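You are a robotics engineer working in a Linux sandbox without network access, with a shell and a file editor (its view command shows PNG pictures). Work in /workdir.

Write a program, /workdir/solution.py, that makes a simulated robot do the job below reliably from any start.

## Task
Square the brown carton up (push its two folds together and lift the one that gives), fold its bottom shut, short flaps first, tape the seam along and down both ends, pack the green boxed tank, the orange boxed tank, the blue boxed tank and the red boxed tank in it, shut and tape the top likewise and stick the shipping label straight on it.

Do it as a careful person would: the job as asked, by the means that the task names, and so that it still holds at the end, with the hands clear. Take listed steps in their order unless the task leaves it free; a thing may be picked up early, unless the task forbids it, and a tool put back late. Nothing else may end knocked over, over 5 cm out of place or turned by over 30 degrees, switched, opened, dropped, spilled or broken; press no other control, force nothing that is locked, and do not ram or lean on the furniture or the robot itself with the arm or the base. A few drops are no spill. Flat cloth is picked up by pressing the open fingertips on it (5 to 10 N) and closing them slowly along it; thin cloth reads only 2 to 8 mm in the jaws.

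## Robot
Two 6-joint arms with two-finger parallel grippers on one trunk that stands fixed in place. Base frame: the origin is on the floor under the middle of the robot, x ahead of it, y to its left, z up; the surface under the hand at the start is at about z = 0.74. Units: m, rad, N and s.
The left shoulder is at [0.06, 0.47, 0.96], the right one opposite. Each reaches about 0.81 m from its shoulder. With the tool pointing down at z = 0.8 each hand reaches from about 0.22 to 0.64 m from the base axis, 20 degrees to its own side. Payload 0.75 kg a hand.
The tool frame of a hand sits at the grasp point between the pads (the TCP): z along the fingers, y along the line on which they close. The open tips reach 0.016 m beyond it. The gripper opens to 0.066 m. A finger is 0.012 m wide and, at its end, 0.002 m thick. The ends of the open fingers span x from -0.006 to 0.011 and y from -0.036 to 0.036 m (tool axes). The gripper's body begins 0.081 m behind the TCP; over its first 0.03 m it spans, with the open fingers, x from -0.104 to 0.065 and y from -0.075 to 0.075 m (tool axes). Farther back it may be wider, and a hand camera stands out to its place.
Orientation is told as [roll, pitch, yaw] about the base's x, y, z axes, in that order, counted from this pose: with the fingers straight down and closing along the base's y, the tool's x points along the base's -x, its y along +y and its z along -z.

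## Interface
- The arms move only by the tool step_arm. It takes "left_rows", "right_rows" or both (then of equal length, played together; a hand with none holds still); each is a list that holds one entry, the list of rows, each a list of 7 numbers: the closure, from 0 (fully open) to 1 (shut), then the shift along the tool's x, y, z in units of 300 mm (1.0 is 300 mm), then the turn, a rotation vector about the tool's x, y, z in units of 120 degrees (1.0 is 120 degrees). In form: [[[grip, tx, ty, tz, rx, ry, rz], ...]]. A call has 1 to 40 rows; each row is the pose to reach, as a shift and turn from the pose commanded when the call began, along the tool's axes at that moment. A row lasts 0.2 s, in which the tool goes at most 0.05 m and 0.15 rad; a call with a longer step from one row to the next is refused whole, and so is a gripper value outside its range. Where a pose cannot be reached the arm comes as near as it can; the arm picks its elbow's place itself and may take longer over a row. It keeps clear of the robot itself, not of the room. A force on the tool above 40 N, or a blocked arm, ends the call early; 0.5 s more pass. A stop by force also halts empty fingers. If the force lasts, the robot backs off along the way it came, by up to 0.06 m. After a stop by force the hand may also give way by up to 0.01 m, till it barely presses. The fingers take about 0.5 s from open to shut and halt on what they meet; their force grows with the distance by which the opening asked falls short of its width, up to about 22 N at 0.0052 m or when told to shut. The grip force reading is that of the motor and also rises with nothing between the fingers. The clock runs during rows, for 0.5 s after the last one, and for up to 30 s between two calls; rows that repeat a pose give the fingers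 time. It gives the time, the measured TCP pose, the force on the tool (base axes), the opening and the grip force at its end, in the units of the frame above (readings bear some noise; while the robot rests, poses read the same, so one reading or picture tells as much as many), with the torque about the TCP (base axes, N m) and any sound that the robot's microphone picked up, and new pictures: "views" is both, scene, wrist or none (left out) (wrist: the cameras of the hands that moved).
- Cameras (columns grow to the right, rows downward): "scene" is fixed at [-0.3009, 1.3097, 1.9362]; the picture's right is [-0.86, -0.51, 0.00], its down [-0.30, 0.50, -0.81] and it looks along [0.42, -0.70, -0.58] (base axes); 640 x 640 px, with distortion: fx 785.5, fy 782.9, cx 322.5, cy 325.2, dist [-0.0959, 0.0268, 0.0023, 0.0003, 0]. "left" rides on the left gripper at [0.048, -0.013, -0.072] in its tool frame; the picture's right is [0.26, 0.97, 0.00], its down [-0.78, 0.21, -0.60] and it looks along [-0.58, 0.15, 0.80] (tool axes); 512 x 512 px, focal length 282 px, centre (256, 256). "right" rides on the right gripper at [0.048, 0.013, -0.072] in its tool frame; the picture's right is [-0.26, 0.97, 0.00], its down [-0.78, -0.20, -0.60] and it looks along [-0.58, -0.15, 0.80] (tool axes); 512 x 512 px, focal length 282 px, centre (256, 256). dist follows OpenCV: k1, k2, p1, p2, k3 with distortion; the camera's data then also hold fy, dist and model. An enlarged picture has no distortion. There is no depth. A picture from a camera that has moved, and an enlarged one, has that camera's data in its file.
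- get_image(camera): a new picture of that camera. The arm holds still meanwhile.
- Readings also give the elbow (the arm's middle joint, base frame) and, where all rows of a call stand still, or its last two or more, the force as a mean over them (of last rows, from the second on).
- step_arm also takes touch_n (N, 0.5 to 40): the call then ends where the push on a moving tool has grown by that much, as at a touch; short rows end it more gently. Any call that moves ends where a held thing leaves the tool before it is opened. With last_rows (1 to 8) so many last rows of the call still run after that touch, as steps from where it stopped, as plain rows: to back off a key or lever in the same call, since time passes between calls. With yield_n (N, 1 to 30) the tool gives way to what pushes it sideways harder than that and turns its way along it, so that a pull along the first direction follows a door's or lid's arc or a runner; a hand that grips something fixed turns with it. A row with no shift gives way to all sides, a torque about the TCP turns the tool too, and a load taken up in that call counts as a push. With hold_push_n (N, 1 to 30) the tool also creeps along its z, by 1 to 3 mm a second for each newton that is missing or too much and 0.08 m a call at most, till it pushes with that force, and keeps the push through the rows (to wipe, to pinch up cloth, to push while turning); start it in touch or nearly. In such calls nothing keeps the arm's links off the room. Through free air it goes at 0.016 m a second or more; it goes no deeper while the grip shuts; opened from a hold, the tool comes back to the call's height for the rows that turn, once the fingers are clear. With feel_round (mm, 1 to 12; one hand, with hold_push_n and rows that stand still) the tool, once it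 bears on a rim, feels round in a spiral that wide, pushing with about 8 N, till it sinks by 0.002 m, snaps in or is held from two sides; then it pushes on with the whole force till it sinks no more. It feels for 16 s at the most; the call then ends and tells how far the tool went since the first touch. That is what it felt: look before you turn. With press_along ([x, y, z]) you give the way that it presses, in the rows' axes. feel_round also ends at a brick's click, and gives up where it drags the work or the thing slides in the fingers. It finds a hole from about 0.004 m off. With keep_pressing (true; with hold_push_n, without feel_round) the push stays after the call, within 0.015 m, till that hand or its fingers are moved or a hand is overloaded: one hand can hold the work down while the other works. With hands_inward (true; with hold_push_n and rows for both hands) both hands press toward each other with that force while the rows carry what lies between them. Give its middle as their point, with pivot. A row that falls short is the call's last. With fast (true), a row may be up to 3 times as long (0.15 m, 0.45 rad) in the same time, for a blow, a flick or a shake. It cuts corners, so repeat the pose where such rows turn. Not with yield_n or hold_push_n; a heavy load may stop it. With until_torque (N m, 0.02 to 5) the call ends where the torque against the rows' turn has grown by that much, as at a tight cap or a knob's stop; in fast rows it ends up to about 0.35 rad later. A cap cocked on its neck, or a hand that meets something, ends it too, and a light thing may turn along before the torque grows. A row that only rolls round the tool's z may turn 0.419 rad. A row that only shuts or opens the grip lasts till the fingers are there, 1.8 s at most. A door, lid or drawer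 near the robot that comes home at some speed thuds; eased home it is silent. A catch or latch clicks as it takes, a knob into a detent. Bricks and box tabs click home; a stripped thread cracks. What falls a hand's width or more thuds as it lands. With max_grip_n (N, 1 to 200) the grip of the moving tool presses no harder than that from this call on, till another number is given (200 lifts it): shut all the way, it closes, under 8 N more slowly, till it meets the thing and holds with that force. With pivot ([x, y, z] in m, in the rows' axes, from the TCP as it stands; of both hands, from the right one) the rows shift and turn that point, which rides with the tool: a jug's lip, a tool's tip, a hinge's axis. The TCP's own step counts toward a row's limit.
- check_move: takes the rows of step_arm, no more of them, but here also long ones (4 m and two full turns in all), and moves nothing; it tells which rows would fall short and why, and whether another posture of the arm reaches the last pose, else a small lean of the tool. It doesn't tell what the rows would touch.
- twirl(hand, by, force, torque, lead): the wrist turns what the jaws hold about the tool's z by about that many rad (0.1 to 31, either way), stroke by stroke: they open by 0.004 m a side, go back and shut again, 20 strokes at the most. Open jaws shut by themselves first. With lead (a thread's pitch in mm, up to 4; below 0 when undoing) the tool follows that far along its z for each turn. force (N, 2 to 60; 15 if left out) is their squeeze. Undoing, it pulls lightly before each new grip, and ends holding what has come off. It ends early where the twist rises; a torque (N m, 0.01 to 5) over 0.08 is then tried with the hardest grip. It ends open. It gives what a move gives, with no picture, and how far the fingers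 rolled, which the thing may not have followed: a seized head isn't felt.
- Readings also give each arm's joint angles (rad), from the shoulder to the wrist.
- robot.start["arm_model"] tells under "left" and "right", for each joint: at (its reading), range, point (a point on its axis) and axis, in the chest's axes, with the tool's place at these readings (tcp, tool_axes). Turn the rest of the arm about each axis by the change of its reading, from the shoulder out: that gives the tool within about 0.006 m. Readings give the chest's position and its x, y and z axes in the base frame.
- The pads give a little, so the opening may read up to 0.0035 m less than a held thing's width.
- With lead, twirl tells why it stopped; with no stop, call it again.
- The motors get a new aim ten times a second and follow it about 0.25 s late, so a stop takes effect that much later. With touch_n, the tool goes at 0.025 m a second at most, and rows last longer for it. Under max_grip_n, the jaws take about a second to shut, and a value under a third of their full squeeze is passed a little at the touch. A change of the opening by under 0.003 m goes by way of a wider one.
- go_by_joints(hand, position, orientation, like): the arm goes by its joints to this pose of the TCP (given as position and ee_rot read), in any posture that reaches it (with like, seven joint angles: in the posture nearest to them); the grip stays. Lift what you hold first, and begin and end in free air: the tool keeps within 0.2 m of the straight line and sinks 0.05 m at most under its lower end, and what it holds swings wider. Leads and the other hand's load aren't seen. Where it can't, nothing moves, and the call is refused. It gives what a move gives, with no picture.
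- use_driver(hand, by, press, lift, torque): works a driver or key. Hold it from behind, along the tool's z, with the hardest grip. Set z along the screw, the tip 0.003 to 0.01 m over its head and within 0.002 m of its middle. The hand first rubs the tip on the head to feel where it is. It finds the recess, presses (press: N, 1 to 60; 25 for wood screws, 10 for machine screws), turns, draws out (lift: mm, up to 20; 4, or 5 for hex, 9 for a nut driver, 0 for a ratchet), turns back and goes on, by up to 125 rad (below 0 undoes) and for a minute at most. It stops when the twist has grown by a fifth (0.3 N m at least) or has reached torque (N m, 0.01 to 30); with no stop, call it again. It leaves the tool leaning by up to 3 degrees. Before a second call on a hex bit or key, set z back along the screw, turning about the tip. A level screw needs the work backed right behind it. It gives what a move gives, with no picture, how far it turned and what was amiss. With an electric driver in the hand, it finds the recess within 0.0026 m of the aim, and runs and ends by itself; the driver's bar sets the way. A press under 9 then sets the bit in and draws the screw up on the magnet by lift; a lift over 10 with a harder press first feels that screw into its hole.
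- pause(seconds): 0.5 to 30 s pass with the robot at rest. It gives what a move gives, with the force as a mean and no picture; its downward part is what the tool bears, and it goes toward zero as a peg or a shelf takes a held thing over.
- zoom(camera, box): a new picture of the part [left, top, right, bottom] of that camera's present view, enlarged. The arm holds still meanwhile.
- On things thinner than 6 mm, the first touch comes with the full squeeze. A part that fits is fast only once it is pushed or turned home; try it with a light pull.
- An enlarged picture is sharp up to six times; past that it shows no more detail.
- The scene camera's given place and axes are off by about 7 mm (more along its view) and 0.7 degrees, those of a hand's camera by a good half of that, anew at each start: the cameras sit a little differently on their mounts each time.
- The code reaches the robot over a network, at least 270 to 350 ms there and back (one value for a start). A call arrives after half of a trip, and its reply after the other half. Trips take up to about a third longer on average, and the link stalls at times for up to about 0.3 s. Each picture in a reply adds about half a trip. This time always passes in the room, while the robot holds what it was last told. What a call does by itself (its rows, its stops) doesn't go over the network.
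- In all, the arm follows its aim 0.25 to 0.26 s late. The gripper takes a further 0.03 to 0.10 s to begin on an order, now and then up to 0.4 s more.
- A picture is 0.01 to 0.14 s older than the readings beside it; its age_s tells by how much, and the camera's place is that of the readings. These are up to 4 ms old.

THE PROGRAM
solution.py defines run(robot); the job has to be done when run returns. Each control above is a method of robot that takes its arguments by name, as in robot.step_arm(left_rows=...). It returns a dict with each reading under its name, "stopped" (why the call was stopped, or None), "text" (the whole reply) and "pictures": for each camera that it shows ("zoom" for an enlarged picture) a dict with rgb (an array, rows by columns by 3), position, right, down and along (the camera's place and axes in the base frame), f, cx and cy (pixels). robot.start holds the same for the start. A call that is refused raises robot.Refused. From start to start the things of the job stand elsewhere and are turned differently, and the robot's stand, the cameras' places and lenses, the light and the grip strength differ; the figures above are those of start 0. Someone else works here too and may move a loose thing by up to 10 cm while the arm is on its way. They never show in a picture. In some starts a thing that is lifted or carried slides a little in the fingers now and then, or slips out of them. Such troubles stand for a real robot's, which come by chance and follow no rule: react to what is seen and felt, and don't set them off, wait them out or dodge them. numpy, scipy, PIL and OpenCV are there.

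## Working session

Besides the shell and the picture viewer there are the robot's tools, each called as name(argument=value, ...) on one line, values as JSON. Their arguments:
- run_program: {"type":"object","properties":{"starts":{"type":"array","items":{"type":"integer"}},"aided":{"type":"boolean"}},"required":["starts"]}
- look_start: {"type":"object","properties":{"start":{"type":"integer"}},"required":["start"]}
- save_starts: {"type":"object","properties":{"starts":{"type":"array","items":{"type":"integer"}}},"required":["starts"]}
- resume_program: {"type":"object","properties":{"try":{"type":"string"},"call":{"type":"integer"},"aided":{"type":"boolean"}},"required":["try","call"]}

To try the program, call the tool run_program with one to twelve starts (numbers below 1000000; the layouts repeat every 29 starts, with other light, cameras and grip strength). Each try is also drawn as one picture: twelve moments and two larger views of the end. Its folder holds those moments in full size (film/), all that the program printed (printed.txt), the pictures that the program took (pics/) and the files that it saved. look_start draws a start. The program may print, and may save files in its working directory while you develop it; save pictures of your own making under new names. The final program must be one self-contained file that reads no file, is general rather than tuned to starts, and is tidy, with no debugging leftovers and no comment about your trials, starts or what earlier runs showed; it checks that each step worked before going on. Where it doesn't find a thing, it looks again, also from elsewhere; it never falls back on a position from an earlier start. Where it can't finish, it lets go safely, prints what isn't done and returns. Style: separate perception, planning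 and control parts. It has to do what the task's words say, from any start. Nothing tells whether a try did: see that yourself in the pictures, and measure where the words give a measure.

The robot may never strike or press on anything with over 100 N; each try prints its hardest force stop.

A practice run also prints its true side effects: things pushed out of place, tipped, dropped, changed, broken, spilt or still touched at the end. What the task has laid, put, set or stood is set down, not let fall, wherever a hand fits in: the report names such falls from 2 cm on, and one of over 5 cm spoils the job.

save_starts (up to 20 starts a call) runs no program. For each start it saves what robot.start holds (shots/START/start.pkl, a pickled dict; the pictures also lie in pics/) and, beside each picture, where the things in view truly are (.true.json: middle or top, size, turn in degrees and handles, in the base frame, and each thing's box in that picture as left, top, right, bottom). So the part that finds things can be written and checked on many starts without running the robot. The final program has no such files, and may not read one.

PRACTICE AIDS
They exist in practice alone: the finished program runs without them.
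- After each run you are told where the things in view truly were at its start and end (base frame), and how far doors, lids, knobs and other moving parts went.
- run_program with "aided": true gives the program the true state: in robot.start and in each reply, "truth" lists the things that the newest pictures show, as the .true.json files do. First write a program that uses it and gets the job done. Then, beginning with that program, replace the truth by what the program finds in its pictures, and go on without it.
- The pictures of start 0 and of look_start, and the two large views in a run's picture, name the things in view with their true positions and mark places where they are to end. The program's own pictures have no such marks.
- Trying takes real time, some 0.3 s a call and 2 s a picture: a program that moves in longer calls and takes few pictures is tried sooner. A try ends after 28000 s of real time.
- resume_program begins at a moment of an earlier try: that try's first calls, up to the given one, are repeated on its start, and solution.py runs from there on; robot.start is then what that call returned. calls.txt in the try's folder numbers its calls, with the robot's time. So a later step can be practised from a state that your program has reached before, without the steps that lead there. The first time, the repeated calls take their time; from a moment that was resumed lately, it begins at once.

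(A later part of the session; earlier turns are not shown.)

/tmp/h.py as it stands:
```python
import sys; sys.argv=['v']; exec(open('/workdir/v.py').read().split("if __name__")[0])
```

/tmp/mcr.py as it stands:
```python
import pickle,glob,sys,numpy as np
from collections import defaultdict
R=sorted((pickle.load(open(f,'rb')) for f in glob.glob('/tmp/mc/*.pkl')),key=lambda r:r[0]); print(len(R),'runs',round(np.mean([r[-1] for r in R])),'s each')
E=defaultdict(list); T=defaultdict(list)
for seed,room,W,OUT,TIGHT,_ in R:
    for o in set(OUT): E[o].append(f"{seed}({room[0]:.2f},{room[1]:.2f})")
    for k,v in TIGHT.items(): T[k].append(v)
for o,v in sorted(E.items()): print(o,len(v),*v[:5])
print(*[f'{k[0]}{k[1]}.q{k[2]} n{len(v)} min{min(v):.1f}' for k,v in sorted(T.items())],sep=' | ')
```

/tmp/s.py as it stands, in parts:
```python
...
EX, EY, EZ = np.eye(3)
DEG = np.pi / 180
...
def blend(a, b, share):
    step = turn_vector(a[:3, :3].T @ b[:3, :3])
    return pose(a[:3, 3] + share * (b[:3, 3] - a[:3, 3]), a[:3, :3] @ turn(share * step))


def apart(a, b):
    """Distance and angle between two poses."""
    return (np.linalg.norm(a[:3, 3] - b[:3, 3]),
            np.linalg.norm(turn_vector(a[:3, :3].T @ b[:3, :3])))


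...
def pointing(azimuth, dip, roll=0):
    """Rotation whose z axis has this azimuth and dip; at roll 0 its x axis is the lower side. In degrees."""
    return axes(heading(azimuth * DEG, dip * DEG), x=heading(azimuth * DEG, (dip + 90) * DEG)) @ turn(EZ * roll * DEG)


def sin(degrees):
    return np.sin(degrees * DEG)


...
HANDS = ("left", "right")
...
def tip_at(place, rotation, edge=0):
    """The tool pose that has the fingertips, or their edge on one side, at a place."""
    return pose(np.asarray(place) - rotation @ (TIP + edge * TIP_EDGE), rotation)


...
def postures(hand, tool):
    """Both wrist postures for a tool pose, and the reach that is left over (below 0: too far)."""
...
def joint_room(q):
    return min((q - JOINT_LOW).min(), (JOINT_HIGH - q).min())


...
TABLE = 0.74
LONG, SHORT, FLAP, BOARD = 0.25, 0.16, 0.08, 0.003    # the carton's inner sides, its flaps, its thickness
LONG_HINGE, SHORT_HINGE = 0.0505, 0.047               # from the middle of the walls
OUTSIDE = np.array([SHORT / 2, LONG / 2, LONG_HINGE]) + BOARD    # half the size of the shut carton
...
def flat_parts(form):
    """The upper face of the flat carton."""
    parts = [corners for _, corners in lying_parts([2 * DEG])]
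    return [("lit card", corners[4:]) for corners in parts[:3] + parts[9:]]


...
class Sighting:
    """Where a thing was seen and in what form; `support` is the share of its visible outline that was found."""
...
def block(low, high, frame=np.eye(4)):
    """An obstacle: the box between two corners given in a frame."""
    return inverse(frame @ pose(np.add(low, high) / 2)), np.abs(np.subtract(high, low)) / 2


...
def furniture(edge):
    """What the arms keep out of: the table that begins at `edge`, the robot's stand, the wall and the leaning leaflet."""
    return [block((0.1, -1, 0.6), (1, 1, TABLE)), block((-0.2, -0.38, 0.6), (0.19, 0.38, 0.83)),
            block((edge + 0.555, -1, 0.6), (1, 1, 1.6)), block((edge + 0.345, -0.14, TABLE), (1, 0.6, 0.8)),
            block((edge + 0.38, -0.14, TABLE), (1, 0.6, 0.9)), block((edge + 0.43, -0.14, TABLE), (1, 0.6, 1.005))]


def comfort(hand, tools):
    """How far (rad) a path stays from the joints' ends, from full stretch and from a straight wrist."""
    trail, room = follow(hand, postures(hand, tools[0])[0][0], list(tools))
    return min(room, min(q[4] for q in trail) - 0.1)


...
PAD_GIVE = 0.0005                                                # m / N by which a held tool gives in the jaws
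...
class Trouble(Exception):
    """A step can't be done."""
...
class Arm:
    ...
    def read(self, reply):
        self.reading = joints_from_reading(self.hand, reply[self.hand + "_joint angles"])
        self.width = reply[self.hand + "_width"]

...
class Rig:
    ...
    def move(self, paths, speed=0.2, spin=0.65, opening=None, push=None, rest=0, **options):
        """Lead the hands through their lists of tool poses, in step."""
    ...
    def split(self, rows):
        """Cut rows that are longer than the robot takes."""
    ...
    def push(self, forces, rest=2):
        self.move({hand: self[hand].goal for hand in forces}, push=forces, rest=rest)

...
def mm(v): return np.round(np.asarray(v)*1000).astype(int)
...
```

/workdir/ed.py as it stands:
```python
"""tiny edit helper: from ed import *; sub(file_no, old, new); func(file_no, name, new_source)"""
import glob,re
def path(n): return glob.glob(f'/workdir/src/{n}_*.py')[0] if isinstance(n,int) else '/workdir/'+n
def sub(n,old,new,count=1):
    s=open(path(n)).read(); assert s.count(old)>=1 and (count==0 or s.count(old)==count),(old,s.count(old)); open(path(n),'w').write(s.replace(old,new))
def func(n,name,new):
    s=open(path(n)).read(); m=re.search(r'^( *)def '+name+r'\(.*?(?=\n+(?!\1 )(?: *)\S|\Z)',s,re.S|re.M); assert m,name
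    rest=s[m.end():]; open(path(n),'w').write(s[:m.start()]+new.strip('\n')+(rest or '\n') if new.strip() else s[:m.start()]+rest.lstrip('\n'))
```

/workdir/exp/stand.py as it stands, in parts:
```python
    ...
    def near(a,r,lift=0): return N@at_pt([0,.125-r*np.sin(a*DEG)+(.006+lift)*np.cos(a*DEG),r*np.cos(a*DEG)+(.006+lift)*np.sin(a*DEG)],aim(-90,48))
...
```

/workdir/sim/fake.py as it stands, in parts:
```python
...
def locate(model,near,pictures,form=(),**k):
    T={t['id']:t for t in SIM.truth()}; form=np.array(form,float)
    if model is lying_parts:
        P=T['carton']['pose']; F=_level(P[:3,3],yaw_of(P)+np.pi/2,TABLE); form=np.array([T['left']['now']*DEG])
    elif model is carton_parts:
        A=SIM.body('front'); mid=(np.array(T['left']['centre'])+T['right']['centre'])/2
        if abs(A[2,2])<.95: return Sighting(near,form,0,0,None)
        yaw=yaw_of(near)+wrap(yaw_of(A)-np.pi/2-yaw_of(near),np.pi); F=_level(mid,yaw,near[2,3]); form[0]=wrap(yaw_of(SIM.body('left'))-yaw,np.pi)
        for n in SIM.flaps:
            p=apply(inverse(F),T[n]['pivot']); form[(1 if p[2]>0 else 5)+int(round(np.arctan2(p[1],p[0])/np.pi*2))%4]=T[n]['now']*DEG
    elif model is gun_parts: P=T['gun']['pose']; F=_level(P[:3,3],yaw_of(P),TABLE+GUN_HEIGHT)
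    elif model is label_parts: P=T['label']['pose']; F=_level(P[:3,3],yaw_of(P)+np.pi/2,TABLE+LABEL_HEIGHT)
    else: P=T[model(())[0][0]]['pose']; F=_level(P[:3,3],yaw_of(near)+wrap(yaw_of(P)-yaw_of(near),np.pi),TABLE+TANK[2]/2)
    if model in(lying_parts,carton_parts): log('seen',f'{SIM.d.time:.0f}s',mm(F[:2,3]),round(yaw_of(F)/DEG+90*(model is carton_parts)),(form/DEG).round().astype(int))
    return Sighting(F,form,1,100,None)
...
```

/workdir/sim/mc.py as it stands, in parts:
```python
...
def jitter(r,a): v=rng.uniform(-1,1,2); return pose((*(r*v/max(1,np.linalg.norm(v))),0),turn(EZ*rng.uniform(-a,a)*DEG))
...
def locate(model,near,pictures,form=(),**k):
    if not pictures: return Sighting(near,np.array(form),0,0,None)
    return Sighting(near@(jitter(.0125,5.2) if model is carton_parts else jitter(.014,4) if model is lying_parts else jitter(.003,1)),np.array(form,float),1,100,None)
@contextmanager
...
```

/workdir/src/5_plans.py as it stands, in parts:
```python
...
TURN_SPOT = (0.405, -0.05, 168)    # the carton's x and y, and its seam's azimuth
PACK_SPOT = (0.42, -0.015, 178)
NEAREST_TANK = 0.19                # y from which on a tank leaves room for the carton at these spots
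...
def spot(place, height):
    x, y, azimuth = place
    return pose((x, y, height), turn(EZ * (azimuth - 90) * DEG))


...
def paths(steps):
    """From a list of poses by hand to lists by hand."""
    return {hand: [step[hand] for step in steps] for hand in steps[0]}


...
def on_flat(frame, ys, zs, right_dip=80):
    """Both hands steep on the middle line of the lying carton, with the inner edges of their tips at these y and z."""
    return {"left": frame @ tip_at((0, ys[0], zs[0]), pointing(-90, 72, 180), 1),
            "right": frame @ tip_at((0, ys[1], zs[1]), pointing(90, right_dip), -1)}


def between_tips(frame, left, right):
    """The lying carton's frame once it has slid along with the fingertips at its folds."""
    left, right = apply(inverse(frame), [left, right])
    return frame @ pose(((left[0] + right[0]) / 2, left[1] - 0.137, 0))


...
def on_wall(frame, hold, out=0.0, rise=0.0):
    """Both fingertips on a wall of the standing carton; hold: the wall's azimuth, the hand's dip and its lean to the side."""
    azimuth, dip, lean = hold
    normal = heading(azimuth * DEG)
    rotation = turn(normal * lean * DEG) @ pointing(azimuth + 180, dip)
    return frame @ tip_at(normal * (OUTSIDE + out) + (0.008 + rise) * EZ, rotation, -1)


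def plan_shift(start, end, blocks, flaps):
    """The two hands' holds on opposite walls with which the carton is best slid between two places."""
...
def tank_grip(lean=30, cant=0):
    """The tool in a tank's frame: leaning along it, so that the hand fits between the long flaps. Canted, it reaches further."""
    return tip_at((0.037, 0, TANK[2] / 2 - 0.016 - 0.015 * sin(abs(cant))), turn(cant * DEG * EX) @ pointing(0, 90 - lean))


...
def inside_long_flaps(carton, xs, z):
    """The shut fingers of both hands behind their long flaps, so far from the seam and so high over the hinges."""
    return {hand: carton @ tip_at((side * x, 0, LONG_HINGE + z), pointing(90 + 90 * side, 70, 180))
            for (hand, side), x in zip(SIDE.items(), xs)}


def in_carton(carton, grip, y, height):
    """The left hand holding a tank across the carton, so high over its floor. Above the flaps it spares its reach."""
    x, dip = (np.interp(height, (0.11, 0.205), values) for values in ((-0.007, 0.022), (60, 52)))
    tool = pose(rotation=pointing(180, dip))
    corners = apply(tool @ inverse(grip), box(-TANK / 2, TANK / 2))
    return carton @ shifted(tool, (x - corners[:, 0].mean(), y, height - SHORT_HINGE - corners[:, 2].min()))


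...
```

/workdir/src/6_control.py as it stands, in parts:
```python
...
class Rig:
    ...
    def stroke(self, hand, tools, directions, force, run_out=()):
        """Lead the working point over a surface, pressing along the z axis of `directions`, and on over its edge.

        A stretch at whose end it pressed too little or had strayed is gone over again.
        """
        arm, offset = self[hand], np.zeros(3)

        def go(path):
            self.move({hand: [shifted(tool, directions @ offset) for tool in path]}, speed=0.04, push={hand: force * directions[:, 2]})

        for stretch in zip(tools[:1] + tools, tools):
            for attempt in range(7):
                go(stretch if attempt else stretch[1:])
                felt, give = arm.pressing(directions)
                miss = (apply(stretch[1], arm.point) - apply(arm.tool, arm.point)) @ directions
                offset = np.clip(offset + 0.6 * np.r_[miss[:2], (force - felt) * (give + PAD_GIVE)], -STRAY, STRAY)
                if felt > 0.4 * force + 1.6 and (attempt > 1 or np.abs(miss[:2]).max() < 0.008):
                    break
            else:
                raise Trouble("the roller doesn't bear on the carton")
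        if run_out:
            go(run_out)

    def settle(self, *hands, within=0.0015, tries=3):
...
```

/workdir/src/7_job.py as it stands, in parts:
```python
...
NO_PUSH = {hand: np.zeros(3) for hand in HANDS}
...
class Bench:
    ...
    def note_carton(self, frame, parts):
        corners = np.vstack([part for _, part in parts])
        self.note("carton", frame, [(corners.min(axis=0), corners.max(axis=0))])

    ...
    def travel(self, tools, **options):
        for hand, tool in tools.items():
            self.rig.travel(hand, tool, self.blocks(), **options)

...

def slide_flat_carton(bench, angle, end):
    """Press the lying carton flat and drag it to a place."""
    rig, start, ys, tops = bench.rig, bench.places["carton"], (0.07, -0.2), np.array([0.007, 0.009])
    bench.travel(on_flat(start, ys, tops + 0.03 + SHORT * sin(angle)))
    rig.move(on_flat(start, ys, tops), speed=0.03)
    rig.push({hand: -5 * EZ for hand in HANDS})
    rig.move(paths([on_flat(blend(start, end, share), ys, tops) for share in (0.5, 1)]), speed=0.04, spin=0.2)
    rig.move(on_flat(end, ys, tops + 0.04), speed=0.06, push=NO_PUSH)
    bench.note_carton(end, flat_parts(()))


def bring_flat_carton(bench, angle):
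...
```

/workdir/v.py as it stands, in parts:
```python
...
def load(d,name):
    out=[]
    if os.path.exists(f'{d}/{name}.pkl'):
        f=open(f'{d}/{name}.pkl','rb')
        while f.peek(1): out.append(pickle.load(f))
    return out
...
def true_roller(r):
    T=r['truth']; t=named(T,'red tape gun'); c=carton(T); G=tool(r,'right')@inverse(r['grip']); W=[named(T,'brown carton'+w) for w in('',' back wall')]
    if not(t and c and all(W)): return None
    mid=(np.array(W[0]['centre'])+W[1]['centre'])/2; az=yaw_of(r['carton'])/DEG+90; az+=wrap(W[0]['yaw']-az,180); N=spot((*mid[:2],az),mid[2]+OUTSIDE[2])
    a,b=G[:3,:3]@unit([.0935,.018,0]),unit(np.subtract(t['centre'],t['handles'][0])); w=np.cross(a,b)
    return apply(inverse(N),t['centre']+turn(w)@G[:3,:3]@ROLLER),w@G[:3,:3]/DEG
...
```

View /tmp/m.png

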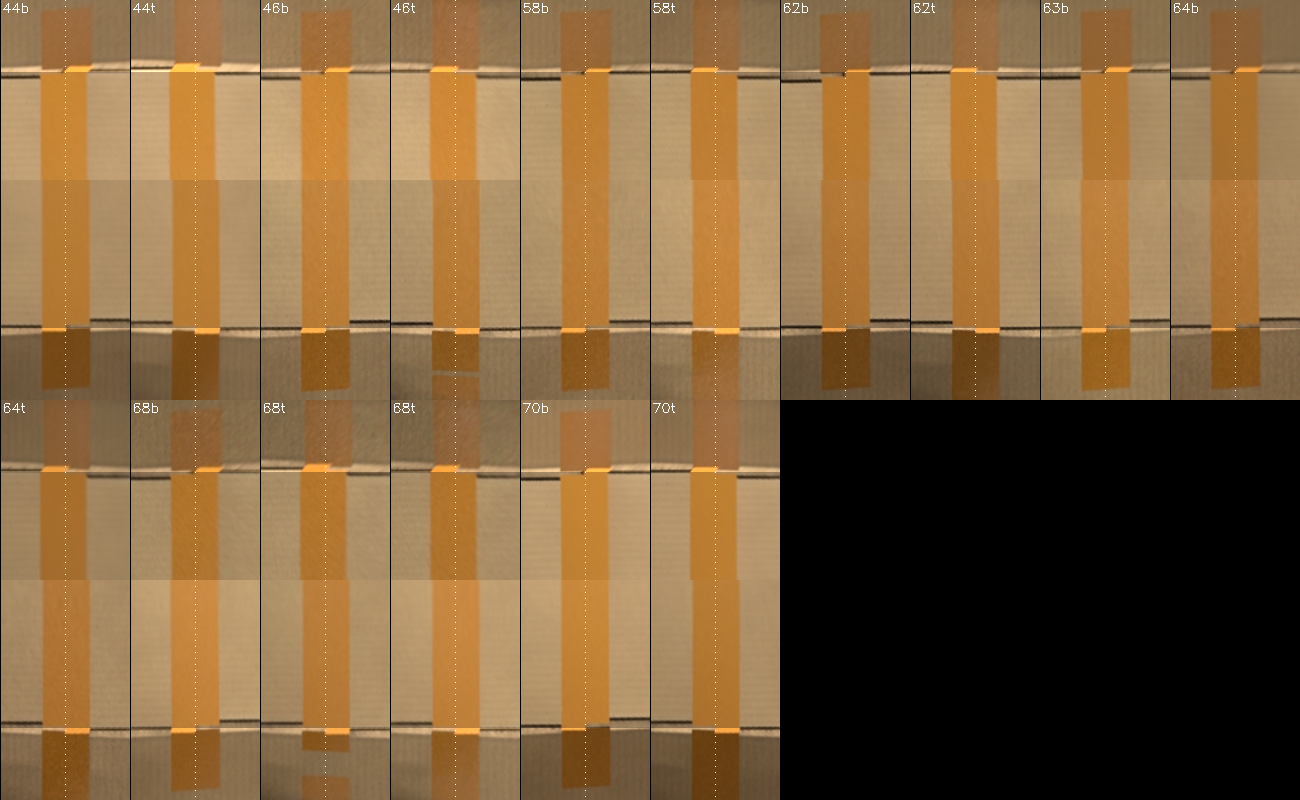

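```bash
cd /workdir && cat > /tmp/c7.py <<'E'
exec(open('/tmp/h.py').read())
for d in sorted(glob.glob('runs/06[0123]*')):
    R0=load(d,'rec')
    for r,nx in zip(R0,R0[1:]): r['truth']=nx.get('truth') if nx['call']=='zoom' else r.get('truth')
    R=[r for r in R0 if 'left_width' in r and r['who'].startswith('run_tape')]
    if not R or not os.path.exists(d+'/felt.txt'): continue
    g=np.median([r['right_grasp_force'] for r in R])
    if g>25.5 or d.endswith('68'): continue
    F=[l.strip().split(',') for l in open(d+'/felt.txt')]; lines=sorted({f[0] for f in F})
    for nm,l in(('A',lines[0]),('E',lines[-1])):
        rs=[r for r in R if r['who'].endswith(l)]; fs=[f for f in F if f[0]==l]; o=[]; k=0
        for r,nx in zip(rs,rs[1:]+[{'n':0}]):
            if nm=='A' and nx['n']!=r['n']+1: o.append('||'); continue
            if k>=len(fs): break
            t=true_roller(r); o.append(f"{fs[k][1]}/{1000*r['right_width']-21.8:.1f}/{mm(t[0][0]) if t else ''}{'r'*str(r.get('heard')).count('rip')}{'S'*str(r.get('heard')).count('snap')}"); k+=1
            if nx['n']!=r['n']+1: o.append('||')
        print(d[5:8],d[14:],round(g),nm,*o[:16])
E
python3 /tmp/c7.py; python3 /tmp/mcr.py
```

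```text
060 0 22 A 5.2/0.3/-4 3.9/0.6/0r 4.2/0.8/3r 4.1/0.8/2 || 5.1/1.1/-12r 4.2/1.4/-7 4.1/1.4/-6rS 4.1/1.4/-7 || 5.6/1.4/-9r 4.1/1.6/-6r 4.1/1.6/-5rS 4.3/1.6/-4r ||
060 0 22 E 3.4/0.4/-1r 3.7/0.8/-1 3.7/0.9/2r 3.9/1.2/0 || 3.9/0.4/-19 3.8/0.8/-19 3.3/1.2/-19 3.3/1.9/-22 3.4/2.2/-24 || 3.2/0.3/-7r 3.5/0.6/-10r 3.8/0.8/-10 3.4/1.7/-14rrS 3.6/2.0/-18r
060 13 25 A 5.4/0.3/ 4.2/0.3/r 4.3/0.4/r 4.2/0.4/r || 4.6/0.8/-5r 4.3/0.9/0 4.3/0.9/1rS 3.7/0.9/0r ||
060 13 25 E 3.8/0.4/r 4.1/0.4/ 4.0/0.4/r 4.0/0.6/ || 1.8/0.1/-20 3.2/0.3/-17 3.8/0.3/-18 4.0/0.4/-16r 3.9/0.9/-18r 3.9/1.2/-20 ||
060 14 22 A 4.9/0.1/-2 4.0/0.6/2 4.3/0.8/2r 4.2/0.8/2r || 4.3/0.5/-1r 4.1/1.2/-1 4.0/1.2/1rS 4.0/1.3/0 ||
060 14 22 E 3.8/0.8/-2r 3.8/1.2/-2 3.6/1.2/2r 3.9/1.7/-2 || 3.7/1.5/-8r 3.5/1.8/-10 3.4/2.5/-11rrS 3.4/2.9/-15 ||
060 3 25 A 5.0/0.2/-8 4.4/0.6/-2 4.4/0.6/-3r 3.9/0.6/-3 || 5.1/0.6/-5r 3.8/0.9/-4rS 4.3/0.9/-2r 4.1/0.9/-3r || 6.1/0.8/3r 3.3/1.2/1rS 4.6/1.6/-1r 4.1/1.6/-2r 4.3/1.9/-3rS 4.1/2.0/-1r
060 3 25 E 3.9/0.4/-3r 4.0/0.6/2 4.0/0.6/4r 3.8/0.7/3 || -0.3/-0.1/-6 3.3/-0.1/-12r 4.0/-0.1/-11 4.8/0.0/-11 4.2/0.0/-10 4.5/0.0/-10 5.8/0.7/-10 4.8/0.9/-11 4.3/0.9/-10 5.4/1.9/-8 4.6/2.1/-8
061 36 23 A 5.2/0.3/-7 4.7/0.3/-3r 4.1/0.3/-4r 4.4/0.3/-3r || 4.7/0.6/-11r 4.2/0.9/-8rS 4.0/0.9/-6r 4.1/1.2/-7 ||
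061 36 23 E 4.0/0.6/-2r 3.9/0.6/0 4.1/0.9/2r 4.0/0.9/1 || 3.6/0.6/-6r 4.1/0.6/-5 3.7/1.2/-9r 3.6/1.7/-12rS ||
062 46 25 A 5.0/0.0/ 4.5/0.0/r 4.4/0.0/r 4.3/0.0/r ||
062 46 25 E 3.7/0.3/r 3.8/0.0/r 4.3/0.3/r 4.2/0.3/ ||
062 69 22 A 5.1/0.4/-5 4.5/0.4/1r 4.3/0.4/-1r 3.9/0.4/3r || 5.0/0.5/-2r 4.0/0.8/-2 4.0/0.9/-1rS 3.7/1.0/-3 || 5.5/1.4/-11r 3.9/1.6/-5r 4.1/1.7/-7rS 4.0/2.0/-6r ||
062 69 22 E 3.7/0.4/-2r 3.8/0.6/-3r 4.2/0.8/-5r 4.2/0.8/-4 || 2.6/0.5/3r 3.2/0.8/-2r 3.5/1.4/-6 3.8/1.8/-11r 3.7/2.0/-12rS 3.5/2.3/-16r ||
063 46 25 A 5.2/0.3/ 4.7/0.3/r 4.0/0.3/r 4.4/0.3/r || 4.6/0.3/3rrrrSSS 4.1/0.3/3rS 4.2/0.3/6r 4.3/0.3/6r ||
063 46 25 E 3.9/0.3/r 4.0/0.3/ 4.1/0.3/r 4.4/0.3/ || 4.1/0.3/8r 4.1/0.3/14 4.5/0.3/15r 4.6/0.3/17 4.4/0.3/15 ||
063 62 23 A 4.8/0.3/ 4.4/0.3/r 4.3/0.3/r 4.2/0.3/r || 4.5/0.6/-7r 4.0/0.8/-4rS 4.1/0.8/-2r 4.3/1.1/-3 ||
063 62 23 E 3.9/0.6/r 3.7/0.8/ 3.6/1.1/r 3.8/1.3/ || 4.2/0.8/-11r 3.1/1.6/-11 3.6/1.9/-17 4.1/2.1/-18r 3.7/2.4/-19 3.6/2.6/-21 ||
063 63 24 A 4.3/0.1/ 4.3/0.1/r 4.4/0.1/r 4.5/0.1/r ||
063 63 24 E 4.1/1.0/r 4.1/1.0/ 4.2/1.0/r 4.0/1.0/ ||
2 runs 29 s each
lay_label:682r.q2 n1 min0.3 | lay_label:682r.q3 n1 min1.8 | lay_label:685r.q2 n1 min0.3 | lay_label:685r.q3 n1 min1.8
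```

```bash
cd /workdir && PYTHONPATH=. python3 - <<'E'
from ed import *
sub(6,'''        A stretch at whose end it pressed too little or had strayed is gone over again.
        """
        arm, offset = self[hand], np.zeros(3)
''','''        A stretch at whose end it pressed too little or had strayed is gone over again.
        A tool that levers the jaws open presses as hard as it can, and strays if it levers them far.
        """
        arm, offset, width = self[hand], np.zeros(3), self[hand].width
''')
sub(6,'''                offset = np.clip(offset + 0.6 * np.r_[miss[:2], (force - felt) * (give + PAD_GIVE)], -STRAY, STRAY)
                if felt > 0.4 * force + 1.6 and (attempt > 1 or np.abs(miss[:2]).max() < 0.008):
                    break
''','''                levered = (arm.width - width) / JAW_GIVE
                deeper = min((force - felt) * (give + PAD_GIVE), 0.008 * (1 - levered) if levered > 0.6 else np.inf)
                offset = np.clip(offset + 0.6 * np.r_[miss[:2], deeper], -STRAY, STRAY)
                bears, strayed = felt > 0.4 * force + 1.6 or levered > 0.6, np.abs(miss[:2]).max() > 0.008 or levered > 1.8
                if bears and (attempt > 1 or not strayed):
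                    break
''')
sub(6,'''STRAY = ''','''JAW_GIVE = 0.0009                                                # m by which a held tool may lever the jaws open
STRAY = ''')
E
sleep 560; python3 /tmp/mcr.py; cat /tmp/mc.log
```

```text
43 runs 28 s each
FAIL Trouble("the carton can't be squared up") square_up:309 3 5(0.10,-0.15) 13(0.10,-0.15) 28(0.10,-0.15)
FAIL Trouble("the left hand can't reach where it has to go") shut_flaps:462 crease_short_flaps:320 1 14(0.10,0.00)
FAIL Trouble("the left hand can't reach where it has to go") turn_over:470 bring_carton:291 shift_carton:275 travel:47 5 9(0.10,0.00) 31(0.10,0.00) 36(0.00,0.00) 39(0.05,-0.05) 40(0.05,-0.10)
FAIL Trouble("the left hand can't reach where it has to go") turn_over:470 bring_carton:291 shift_carton:279 go:271 5 8(0.00,-0.15) 11(0.00,-0.05) 33(0.00,-0.05) 38(0.05,0.00) 42(0.05,-0.05)
FAIL Trouble("the orange tank can't be packed") pack:622 pack_tank:614 2 44(0.00,0.00) 46(0.10,0.00)
SETBACK the left hand can't reach where it has to go pack_tank:608 stow_tank:587 1 3(0.00,0.00)
SETBACK the left hand can't reach where it has to go pack_tank:608 stow_tank:593 sinks:583 3 18(0.00,-0.10) 44(0.00,0.00) 46(0.10,0.00)
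SETBACK the left hand can't reach where it has to go pack_tank:608 stow_tank:600 1 37(0.05,-0.10)
SETBACK the left hand can't reach where it has to go square_up:300 bring_flat_carton:181 slide_flat_carton:168 travel:47 1 7(0.05,-0.15)
SETBACK there is no free way for the left hand square_up:300 bring_flat_carton:181 slide_flat_carton:168 travel:47 3 5(0.10,-0.15) 13(0.10,-0.15) 28(0.10,-0.15)
SETBACK there is no free way for the left hand square_up:304 stand_up:238 travel:47 3 5(0.10,-0.15) 13(0.10,-0.15) 28(0.10,-0.15)
crease_short_flaps:320l.q3 n1 min0.6 | fold_long_flaps:335l.q2 n1 min1.8 | lay_label:682r.q2 n1 min0.3 | lay_label:682r.q3 n1 min1.8 | lay_label:685r.q2 n1 min0.3 | lay_label:685r.q3 n1 min1.8 | let_go:145l.q3 n2 min1.6 | let_go:152l.q3 n1 min1.6 | run_tape:445l.q3 n1 min2.5 | shift_carton:276l.q2 n1 min2.4 | shift_carton:276l.q3 n2 min3.0 | shift_carton:281l.q2 n1 min1.8 | stow_tank:587l.q3 n8 min1.0 | stow_tank:591l.q2 n1 min2.9 | stow_tank:593l.q2 n4 min0.1 | stow_tank:593l.q3 n2 min4.7 | stow_tank:594l.q2 n6 min0.3 | stow_tank:598l.q2 n6 min0.3 | stow_tank:599l.q2 n3 min1.1 | stow_tank:599l.q3 n1 min4.4 | stow_tank:600l.q3 n7 min1.3
```

```bash
cd /workdir && cat /tmp/t7.py; for r in 060 061 062 063; do python3 /tmp/t7.py $r | grep -v ' go:' | grep -v "held thing" | cut -c1-150 | head -14; done; sed -n '/^def on_wall/,/^def faces_away/p' src/5_plans.py; sed -n '/^def comfort/,/^def backed_off/p' src/4_travel.py
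```

```text
import sys as _s; ARG=_s.argv[1:]
exec(open('/tmp/h.py').read())
import glob
for d in sorted(sum([glob.glob(f'runs/{a}*') for a in ARG],[])):
    last={}
    for r in load(d,'rec'):
        if 'left_position' not in r: continue
        if r.get('stopped') and 'stand_up' not in r['who']: print(d,r['n'],r['who'],r['stopped'][:70])
        T=r.get('truth') or []; tanks=[t for t in T if t['name']=='boxed tank']
        items=[(t['name'],t) for t in T if t['name'] in('red tape gun','shipping label','brown carton')]+([(f'tank{i}',t) for i,t in enumerate(tanks)] if len(tanks)==4 else [])
        for k,t in items:
            c=np.array(t.get('centre',t.get('top')))
            near=min(np.linalg.norm(c-r[h+'_position']) for h in HANDS)
            if k in last and np.linalg.norm(c-last[k][0])>.015 and abs(c[2]-last[k][0][2])<.003 and min(near,last[k][1])>(.07 if k!='brown carton' else .2) and r['n']-last[k][2]<6 and 'run_tape' not in r['who']: print(d,r['n'],r['who'],k,mm(last[k][0]),'->',mm(c),t.get('yaw'),last[k][3])
            last[k]=c,near,r['n'],t.get('yaw')
runs/060_start13 52 take_tank:487 tank2 499,198,761 -> 463,185,761 165.0 163.0
runs/060_start16 189 take_gun:356 brown carton 347,-112,871 -> 363,-102,871 -37.0 -43.0
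runs/060_start16 261 take_gun:356 brown carton 351,-112,871 -> 367,-102,871 -37.0 -43.0
runs/060_start16 299 put_gun_back:363 stopped in row 22 (right hand): the force on the tool passed its limit
runs/060_start16 332 take_gun:356 brown carton 351,-113,871 -> 368,-102,871 -37.0 -43.0
runs/060_start16 403 take_gun:356 brown carton 351,-112,871 -> 367,-102,871 -38.0 -43.0
runs/060_start16 441 put_gun_back:363 stopped in row 21 (right hand): the force on the tool passed its limit
runs/060_start18 111 push_folds:188 stopped in row 9 (right hand): the arm was blocked (hand on something 
runs/060_start18 144 push_folds:188 stopped in row 12 (right hand): the arm was blocked (hand on something
runs/060_start18 203 push_folds:188 stopped in row 7 (right hand): the arm was blocked (hand on something 
runs/060_start18 236 push_folds:188 stopped in row 7 (right hand): the arm was blocked (hand on something 
runs/060_start3 474 run_tape:408 stopped in row 10 (left hand): the force on the tool passed its limit 
runs/060_start3 519 run_tape:408 stopped in row 9 (left hand): the force on the tool passed its limit a
runs/060_start3 658 run_tape:408 stopped in row 10 (left hand): the force on the tool passed its limit 
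runs/061_start34 281 take_tank:498 tank1 354,436,761 -> 352,410,761 12.0 13.0
runs/061_start34 283 take_tank:498 tank1 352,410,761 -> 349,374,761 11.0 12.0
runs/061_start37 61 push_folds:204 stopped in row 12 (right hand): the arm was blocked (hand on something
runs/062_start46 329 stow_tank:566 tank0 450,-23,767 -> 509,-26,768 77.0 87.0
runs/062_start46 412 fold_long_flaps:330 tank0 459,-125,768 -> 450,-138,768 38.0 38.0
runs/062_start46 412 fold_long_flaps:330 tank1 366,-35,767 -> 356,-48,768 39.0 38.0
runs/062_start46 412 fold_long_flaps:330 tank2 409,-87,767 -> 400,-100,767 -135.0 -135.0
runs/062_start46 413 fold_long_flaps:332 stopped in row 6 (left hand): the force on the tool passed its limit a
runs/062_start46 413 fold_long_flaps:332 tank1 356,-48,768 -> 349,-62,768 40.0 39.0
runs/062_start46 413 fold_long_flaps:332 tank3 369,-58,808 -> 362,-72,808 47.0 45.0
runs/062_start46 441 fold_long_flaps:330 tank0 465,-129,768 -> 454,-143,768 39.0 39.0
runs/062_start46 441 fold_long_flaps:330 tank1 372,-40,767 -> 361,-55,768 39.0 39.0
runs/062_start46 441 fold_long_flaps:330 tank2 416,-93,767 -> 405,-107,767 -134.0 -135.0
runs/062_start46 442 fold_long_flaps:332 stopped in row 6 (left hand): the force on the tool passed its limit a
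runs/062_start46 442 fold_long_flaps:332 tank1 361,-55,768 -> 353,-70,768 41.0 39.0
runs/062_start46 442 fold_long_flaps:332 tank3 375,-64,808 -> 368,-79,808 48.0 46.0
runs/062_start65 301 stow_tank:566 tank0 449,-30,767 -> 505,-35,768 -93.0 -92.0
runs/063_start44 309 sinks:579 tank0 452,-27,767 -> 509,-32,768 90.0 88.0
runs/063_start58 290 sinks:579 tank0 459,-28,767 -> 514,-33,768 -89.0 -91.0
runs/063_start62 328 sinks:579 tank1 374,-29,767 -> 315,-25,768 -96.0 -93.0
runs/063_start64 298 sinks:579 tank0 460,-39,767 -> 515,-44,768 -92.0 -91.0
runs/063_start64 321 sinks:579 tank1 389,-29,767 -> 332,-26,768 85.0 86.0
runs/063_start68 364 sinks:579 tank1 382,-27,767 -> 325,-23,768 83.0 87.0
runs/063_start68 566 put_gun_back:383 brown carton 362,-143,792 -> 471,-245,792 159.0 138.0
runs/063_start68 566 put_gun_back:383 tank0 475,-161,768 -> 581,-222,768 70.0 49.0
runs/063_start68 566 put_gun_back:383 tank1 336,-24,768 -> 403,-143,768 70.0 48.0
runs/063_start68 566 put_gun_back:383 tank2 433,-121,767 -> 528,-198,767 -111.0 -131.0
runs/063_start68 566 put_gun_back:383 tank3 387,-74,767 -> 468,-171,767 68.0 48.0
runs/063_start76 48 grip_tank:509 tank3 500,228,761 -> 493,284,761 -96.0 -97.0
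def on_wall(frame, hold, out=0.0, rise=0.0):
    """Both fingertips on a wall of the standing carton; hold: the wall's azimuth, the hand's dip and its lean to the side."""
    azimuth, dip, lean = hold
    normal = heading(azimuth * DEG)
    rotation = turn(normal * lean * DEG) @ pointing(azimuth + 180, dip)
    return frame @ tip_at(normal * (OUTSIDE + out) + (0.008 + rise) * EZ, rotation, -1)


def plan_shift(start, end, blocks, flaps):
    """The two hands' holds on opposite walls with which the carton is best slid between two places."""
    def one(hand, *hold):
        tools = [on_wall(blend(start, end, share), hold, out) for share, out in ((0, 0.02), (0, 0), (0.5, 0), (1, 0), (1, 0.02))]
        return (min(comfort(hand, tools), 10 * clearance(hand, tools, FULL_OPENING, blocks), 0.15) - 0.001 * (abs(hold[2]) - hold[1])
                + 3 * min(clearance(hand, tools[:2], FULL_OPENING, flaps), 0.004)), hold

    def both(azimuth):
        merits, holds = zip(*(max(one(hand, azimuth + 90 - 90 * side, dip, lean) for dip in (20, 32, 44) for lean in range(-60, 61, 20))
                              for hand, side in SIDE.items()))
        return min(merits), *holds
    return dict(zip(HANDS, best_of(both, (0, 90))))


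def on_short_flaps(rim, angle, lift=0.0):
    """The fingertips on the two short flaps, bent so far. The right hand comes from the side where its flap faces away."""
    tools = {}
    for hand, side in SIDE.items():
        radius, rotation, off = np.interp(angle, (45, 126), (0.055, 0.046)), pointing(-90 * side, 48), 0.0055 + lift
        if faces_away(rim) and side < 0:
            radius, rotation = 0.056, pointing(0, np.interp(angle, (0, 85), (62, 78)))
        place = (0.002, side * (LONG / 2 - radius * sin(angle) + off * cos(angle)), radius * cos(angle) + off * sin(angle))
        tools[hand] = rim @ tip_at(place, rotation)
    return tools


def faces_away(rim):
def comfort(hand, tools):
    """How far (rad) a path stays from the joints' ends, from full stretch and from a straight wrist."""
    trail, room = follow(hand, postures(hand, tools[0])[0][0], list(tools))
    return min(room, min(q[4] for q in trail) - 0.1)


def clearance(hand, tools, opening, blocks, beside=NO_SPHERES):
    qs = [postures(hand, tool)[0][0] for tool in tools]
    return gaps_to(*arm_spheres(hand, qs, hand_spheres(hand, opening)), blocks, beside).min()


def vantage(hand, target, view, blocks, beside):
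    """A tool pose from which the hand's camera sees a target, about as wished: azimuth, dip, distance and spin."""
    mount, random = CAMERA_MOUNT[hand], np.random.default_rng(0)
    for k in range(400):
        azimuth, dip, distance, spin = view + random.normal(size=4) * (20, 8, 0.04, 25) * k / 100
        rotation = pointing(azimuth, dip, spin) @ axes(mount[:3, :3] @ (0, -0.35, 1), x=EX).T
        tool = pose(target - distance * heading(azimuth * DEG, dip * DEG) - rotation @ mount[:3, 3], rotation)
        if comfort(hand, [tool]) > 0.15 and clearance(hand, [tool], FULL_OPENING, blocks, beside) > 0.025:
            return tool
    return None
```

```bash
cd /workdir && PYTHONPATH=. python3 - <<'E'
from ed import *
sub(6,'''                    break
            else:
                raise Trouble("the roller doesn't bear on the carton")
''','''                    break
''')
sub(6,"for attempt in range(7):","for attempt in range(5):")
E
cat > /tmp/load.py <<'E'
import glob,os,sys,pickle
for f in sorted(glob.glob('/workdir/src/[1-7]_*.py')): exec(compile(open(f).read(),os.path.basename(f),'exec'))
def mm(v): return ','.join(str(int(round(x*1000))) for x in np.ravel(v))
def dg(v): return ','.join(str(int(round(x/DEG))) for x in np.ravel(v))
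E
cat > /tmp/c8.py <<'E'
exec(open('/tmp/load.py').read())
z=TABLE+LONG_HINGE+FLAP
for st in [(0.408,-.065,137),(0.408,-.065,131),(0.408,-.065,125),(0.408,-.065,143),(0.42,-.077,137),(0.423,-.065,137),(0.435,-.077,137),(0.435,-.077,131),(.39,-.08,137),(.45,-.1,137)]:
    start,end=spot(st,z),spot(TURN_SPOT,z); H=plan_shift(start,end,furniture(.25),[block((2,2,2),(3,3,3))]); o=[]
    for h,hold in H.items():
        tools=[on_wall(blend(start, end, share), hold, out) for share, out in ((0, 0.02), (0, 0), (0.5, 0), (1, 0), (1, 0.02))]
        o+=[hold,round(comfort(h,tools),2),dg(postures(h,tools[1])[0][0]),mm(postures(h,tools[1])[1])]
    print(st,*o)
E
python3 /tmp/c8.py
```

```text
(0.408, -0.065, 137) (0, 44, -20) 0.23 -34,56,46,-51,75,120 28 (180, 44, -20) 0.23 41,8,132,110,19,-100 305
(0.408, -0.065, 131) (0, 44, -20) -0.06 -34,68,21,-49,87,114 2 (180, 44, -20) 0.13 46,8,133,132,13,-115 310
(0.408, -0.065, 125) (0, 44, -40) -0.04 -33,61,41,-60,75,144 20 (180, 44, -40) 0.42 43,11,136,135,30,-104 324
(0.408, -0.065, 143) (0, 44, -20) 0.36 -35,49,60,-53,66,121 53 (180, 44, -20) 0.35 37,10,130,96,26,-94 295
(0.42, -0.077, 137) (0, 44, -20) 0.08 -35,62,33,-50,79,115 11 (180, 44, -20) 0.27 38,9,131,105,21,-98 303
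(0.423, -0.065, 137) (0, 44, -20) 0.12 -34,60,37,-50,78,117 16 (180, 44, -20) 0.25 40,10,129,105,20,-97 294
(0.435, -0.077, 137) (0, 44, -20) -0.06 -34,73,11,-49,87,107 -1 (180, 44, -20) 0.28 36,10,129,101,22,-95 292
(0.435, -0.077, 131) (0, 44, -40) -0.04 -33,62,39,-60,71,141 18 (180, 44, -20) 0.17 41,9,130,118,16,-104 299
(0.39, -0.08, 137) (0, 44, -20) 0.27 -37,54,50,-51,72,120 34 (180, 44, -20) 0.24 41,5,137,115,20,-105 328
(0.45, -0.1, 137) (0, 44, -40) -0.04 -34,61,40,-60,64,137 20 (180, 44, -20) 0.34 31,10,129,96,25,-94 292
```

```bash
cd /workdir && PYTHONPATH=. python3 - <<'E'
from ed import *
sub(5,"- 0.001 * (abs(hold[2]) - hold[1])","- 0.001 * (abs(hold[2]) + abs(hold[1] - 44))")
sub(5,"for dip in (20, 32, 44) for lean","for dip in range(20, 69, 12) for lean")
E
cat > /tmp/c8.py <<'E'
exec(open('/tmp/load.py').read())
zb,zt=TABLE+LONG_HINGE+FLAP,TABLE+OUTSIDE[2]; rng=np.random.default_rng(0); W=(0.423,-.065,137)
for name,a,b,z in(('up>work',(.45,-.06,72),W,zb),('work>turn',W,TURN_SPOT,zb),('pack',PACK_SPOT,PACK_SPOT,zt),('pack>work',PACK_SPOT,W,zt),('work b',W,W,zb),('work t',W,W,zt)):
  out=[]
  for k in range(14):
    d=rng.uniform(-1,1,3)*(.04,.04,14); start,end=spot(a+d,z),spot(b,z); end = blend(start, end, 1 if apart(start, end)[1] < 48 * DEG else 0.5)
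    H=plan_shift(start,end,furniture(.25),[block((2,2,2),(3,3,3))]); c=[]
    for h,hold in H.items():
        c.append(comfort(h,[on_wall(blend(start, end, share), hold, out) for share, out in ((0, 0.02), (0, 0), (0.5, 0), (1, 0), (1, 0.02))]))
    out.append(f"{min(c):.2f}"+(f"[{mm(d[:2])},{d[2]:.0f} {H['left']}{H['right']}]".replace(' ','') if min(c)<.08 else '*'*(max(H['left'][1],H['right'][1])>44)+'S'*(H['left'][0]==90)))
  print(name,*out)
E
time python3 /tmp/c8.py
```

```text
up>work 0.18S 0.22S 0.37S 0.18*S 0.30S 0.35S 0.17S 0.30S 0.22S 0.36S 0.16S 0.17S 0.25S 0.35S
work>turn 0.09* 0.06[31,-22,3(0,68,-20)(180,56,0)] 0.17* 0.25* 0.20* 0.04[24,-22,-13(90,56,0)(270,68,40)] 0.05[-8,-24,-11(0,56,-40)(180,56,0)] 0.18* 0.20* 0.20* 0.21* 0.15 0.22* 0.20*
pack 0.52 0.51 0.34 0.40 0.44 0.44 0.45 0.40 0.52 0.31 0.43 0.31 0.37 0.46
pack>work 0.18* 0.18* 0.18* 0.16* 0.18* 0.18* 0.18* 0.32 0.18* 0.25* 0.29 0.15* 0.32 0.37
work b 0.21*S 0.25*S 0.17* 0.17* 0.25*S 0.23*S 0.18S 0.19S 0.17* 0.17* 0.16*S 0.23*S 0.17* 0.19S
work t 0.30*S 0.17*S 0.18* 0.30*S 0.18* 0.30*S 0.18* 0.18* 0.15* 0.18* 0.18* 0.18* 0.30*S 0.30*S
real	0m31.474s
user	0m25.056s
sys	0m0.052s
```

```bash
cd /workdir && cat > /tmp/c9.py <<'E'
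exec(open('/tmp/load.py').read())
zt=TABLE+OUTSIDE[2]
for x,y,az in [(.42,-.015,178),(.41,-.015,178),(.405,-.01,178),(.405,-.005,178),(.405,-.01,184),(.405,-.01,190),(.42,-.015,190)]:
    worst=[]
    for dx,dy,da in[(0,0,0),(.007,-.01,-5),(.007,-.01,5),(-.007,.01,5),(-.007,.01,-5)]:
        C=spot((x+dx,y+dy,az+da),zt); q2=[];sp=[]
        for lean in(12,30,36):
            for yy in(-.04,.04):
                for h in(.205,.16,.11,0):
                    (q,_),s=postures('left',in_carton(C,tank_grip(lean),yy,h)); q2.append(joint_room(q)); sp.append(s)
        fl=[inside_long_flaps(C,*s) for s in(((.06,.06),.1),((.06,.06),.068),((.122,.122),.055),((.085,.085),.11))]
        worst.append(f"q{dg(min(q2))} s{mm(min(sp))} f"+','.join(f"{comfort(h,[f[h] for f in fl]):.2f}" for h in HANDS))
    print((x,y,az),*worst,sep=' | ')
E
python3 /tmp/c9.py
```

```text
(0.42, -0.015, 178) | q6 s7 f0.65,0.75 | q-4 s-11 f0.48,0.73 | q4 s1 f0.64,0.72 | q12 s25 f0.72,0.71 | q8 s12 f0.66,0.67
(0.41, -0.015, 178) | q8 s13 f0.68,0.77 | q0 s-5 f0.55,0.72 | q6 s8 f0.66,0.75 | q13 s31 f0.72,0.74 | q10 s19 f0.69,0.66
(0.405, -0.01, 178) | q11 s20 f0.70,0.77 | q4 s2 f0.62,0.70 | q9 s15 f0.69,0.75 | q15 s38 f0.73,0.74 | q12 s26 f0.71,0.64
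(0.405, -0.005, 178) | q12 s24 f0.71,0.76 | q6 s6 f0.64,0.69 | q10 s18 f0.70,0.74 | q16 s42 f0.74,0.73 | q13 s29 f0.72,0.63
(0.405, -0.01, 184) | q12 s28 f0.70,0.74 | q7 s10 f0.67,0.77 | q11 s22 f0.57,0.71 | q17 s45 f0.60,0.70 | q14 s33 f0.75,0.76
(0.405, -0.01, 190) | q14 s35 f0.56,0.70 | q9 s17 f0.66,0.74 | q13 s29 f0.44,0.66 | q18 s52 f0.45,0.65 | q16 s41 f0.69,0.73
(0.42, -0.015, 190) | q11 s21 f0.57,0.67 | q5 s4 f0.65,0.71 | q9 s15 f0.45,0.63 | q15 s39 f0.47,0.62 | q12 s27 f0.69,0.70
```

```bash
cd /workdir && PYTHONPATH=. python3 - <<'E'
from ed import *
sub(5,"PACK_SPOT = (0.42, -0.015, 178)","PACK_SPOT = (0.406, -0.011, 183)")
sub(7,"< 48 * DEG else 0.5","< 53 * DEG else 0.5")
sub(5,'''def between_tips(''','''def dragging_flat(frame, zs, far):
    """Both hands on the lying carton; if it lies far off, the left one presses nearer and leans."""
    tools = on_flat(frame, (0.07, -0.2), zs)
    if far:
        tools["left"] = frame @ tip_at((-0.04, 0.1, zs[0]), pointing(-60, 58, 180), 1)
    return tools


def between_tips(''')
func(7,'slide_flat_carton','''def slide_flat_carton(bench, angle, end):
    """Press the lying carton flat and drag it to a place."""
    rig, start, tops = bench.rig, bench.places["carton"], np.array([0.007, 0.009])
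    on = partial(dragging_flat, far=comfort("left", [dragging_flat(start, tops, False)["left"]]) < 0.06)
    bench.travel(on(start, tops + 0.03 + SHORT * sin(angle)))
    rig.move(on(start, tops), speed=0.03)
    rig.push({hand: -5 * EZ for hand in HANDS})
    rig.move(paths([on(blend(start, end, share), tops) for share in (0.5, 1)]), speed=0.04, spin=0.2)
    rig.move(on(end, tops + 0.04), speed=0.06, push=NO_PUSH)
    bench.note_carton(end, flat_parts(()))
''')
sub('sim/mc.py',"""    return Sighting(near@(jitter(.0125,5.2) if""","""    if model is carton_parts:
        if LAST and near is LAST[0]: return Sighting(near,np.array(form,float),1,100,None)
        LAST[:]=[near@(jitter(.0125,5.2) if rng.random()<.8 else jitter(.03,10))]; return Sighting(LAST[0],np.array(form,float),1,100,None)
    return Sighting(near@(jitter(.0125,5.2) if""")
sub('sim/mc.py',"OUT=[];","OUT=[]; LAST=[];")
E
rm -f /tmp/mc/*; (timeout 570 sim/mc.py 0 25 & timeout 570 sim/mc.py 25 50; wait) > /tmp/mc.log 2>&1;  python3 /tmp/mcr.py; cat /tmp/mc.log
```

```text
39 runs 31 s each
FAIL Trouble("the left hand can't reach where it has to go") shut_flaps:463 crease_short_flaps:321 3 9(0.10,0.00) 31(0.10,0.00) 41(0.10,-0.10)
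FAIL Trouble("the left hand can't reach where it has to go") shut_top:628 shut_flaps:466 fold_long_flaps:333 travel:47 2 14(0.10,0.00) 17(0.10,0.00)
SETBACK the carton doesn't stay where it is put shut_flaps:465 fold_long_flaps:328 bring_carton:293 1 1(0.05,-0.15)
SETBACK the left hand can't reach where it has to go shut_flaps:465 fold_long_flaps:333 travel:47 2 14(0.10,0.00) 17(0.10,0.00)
```

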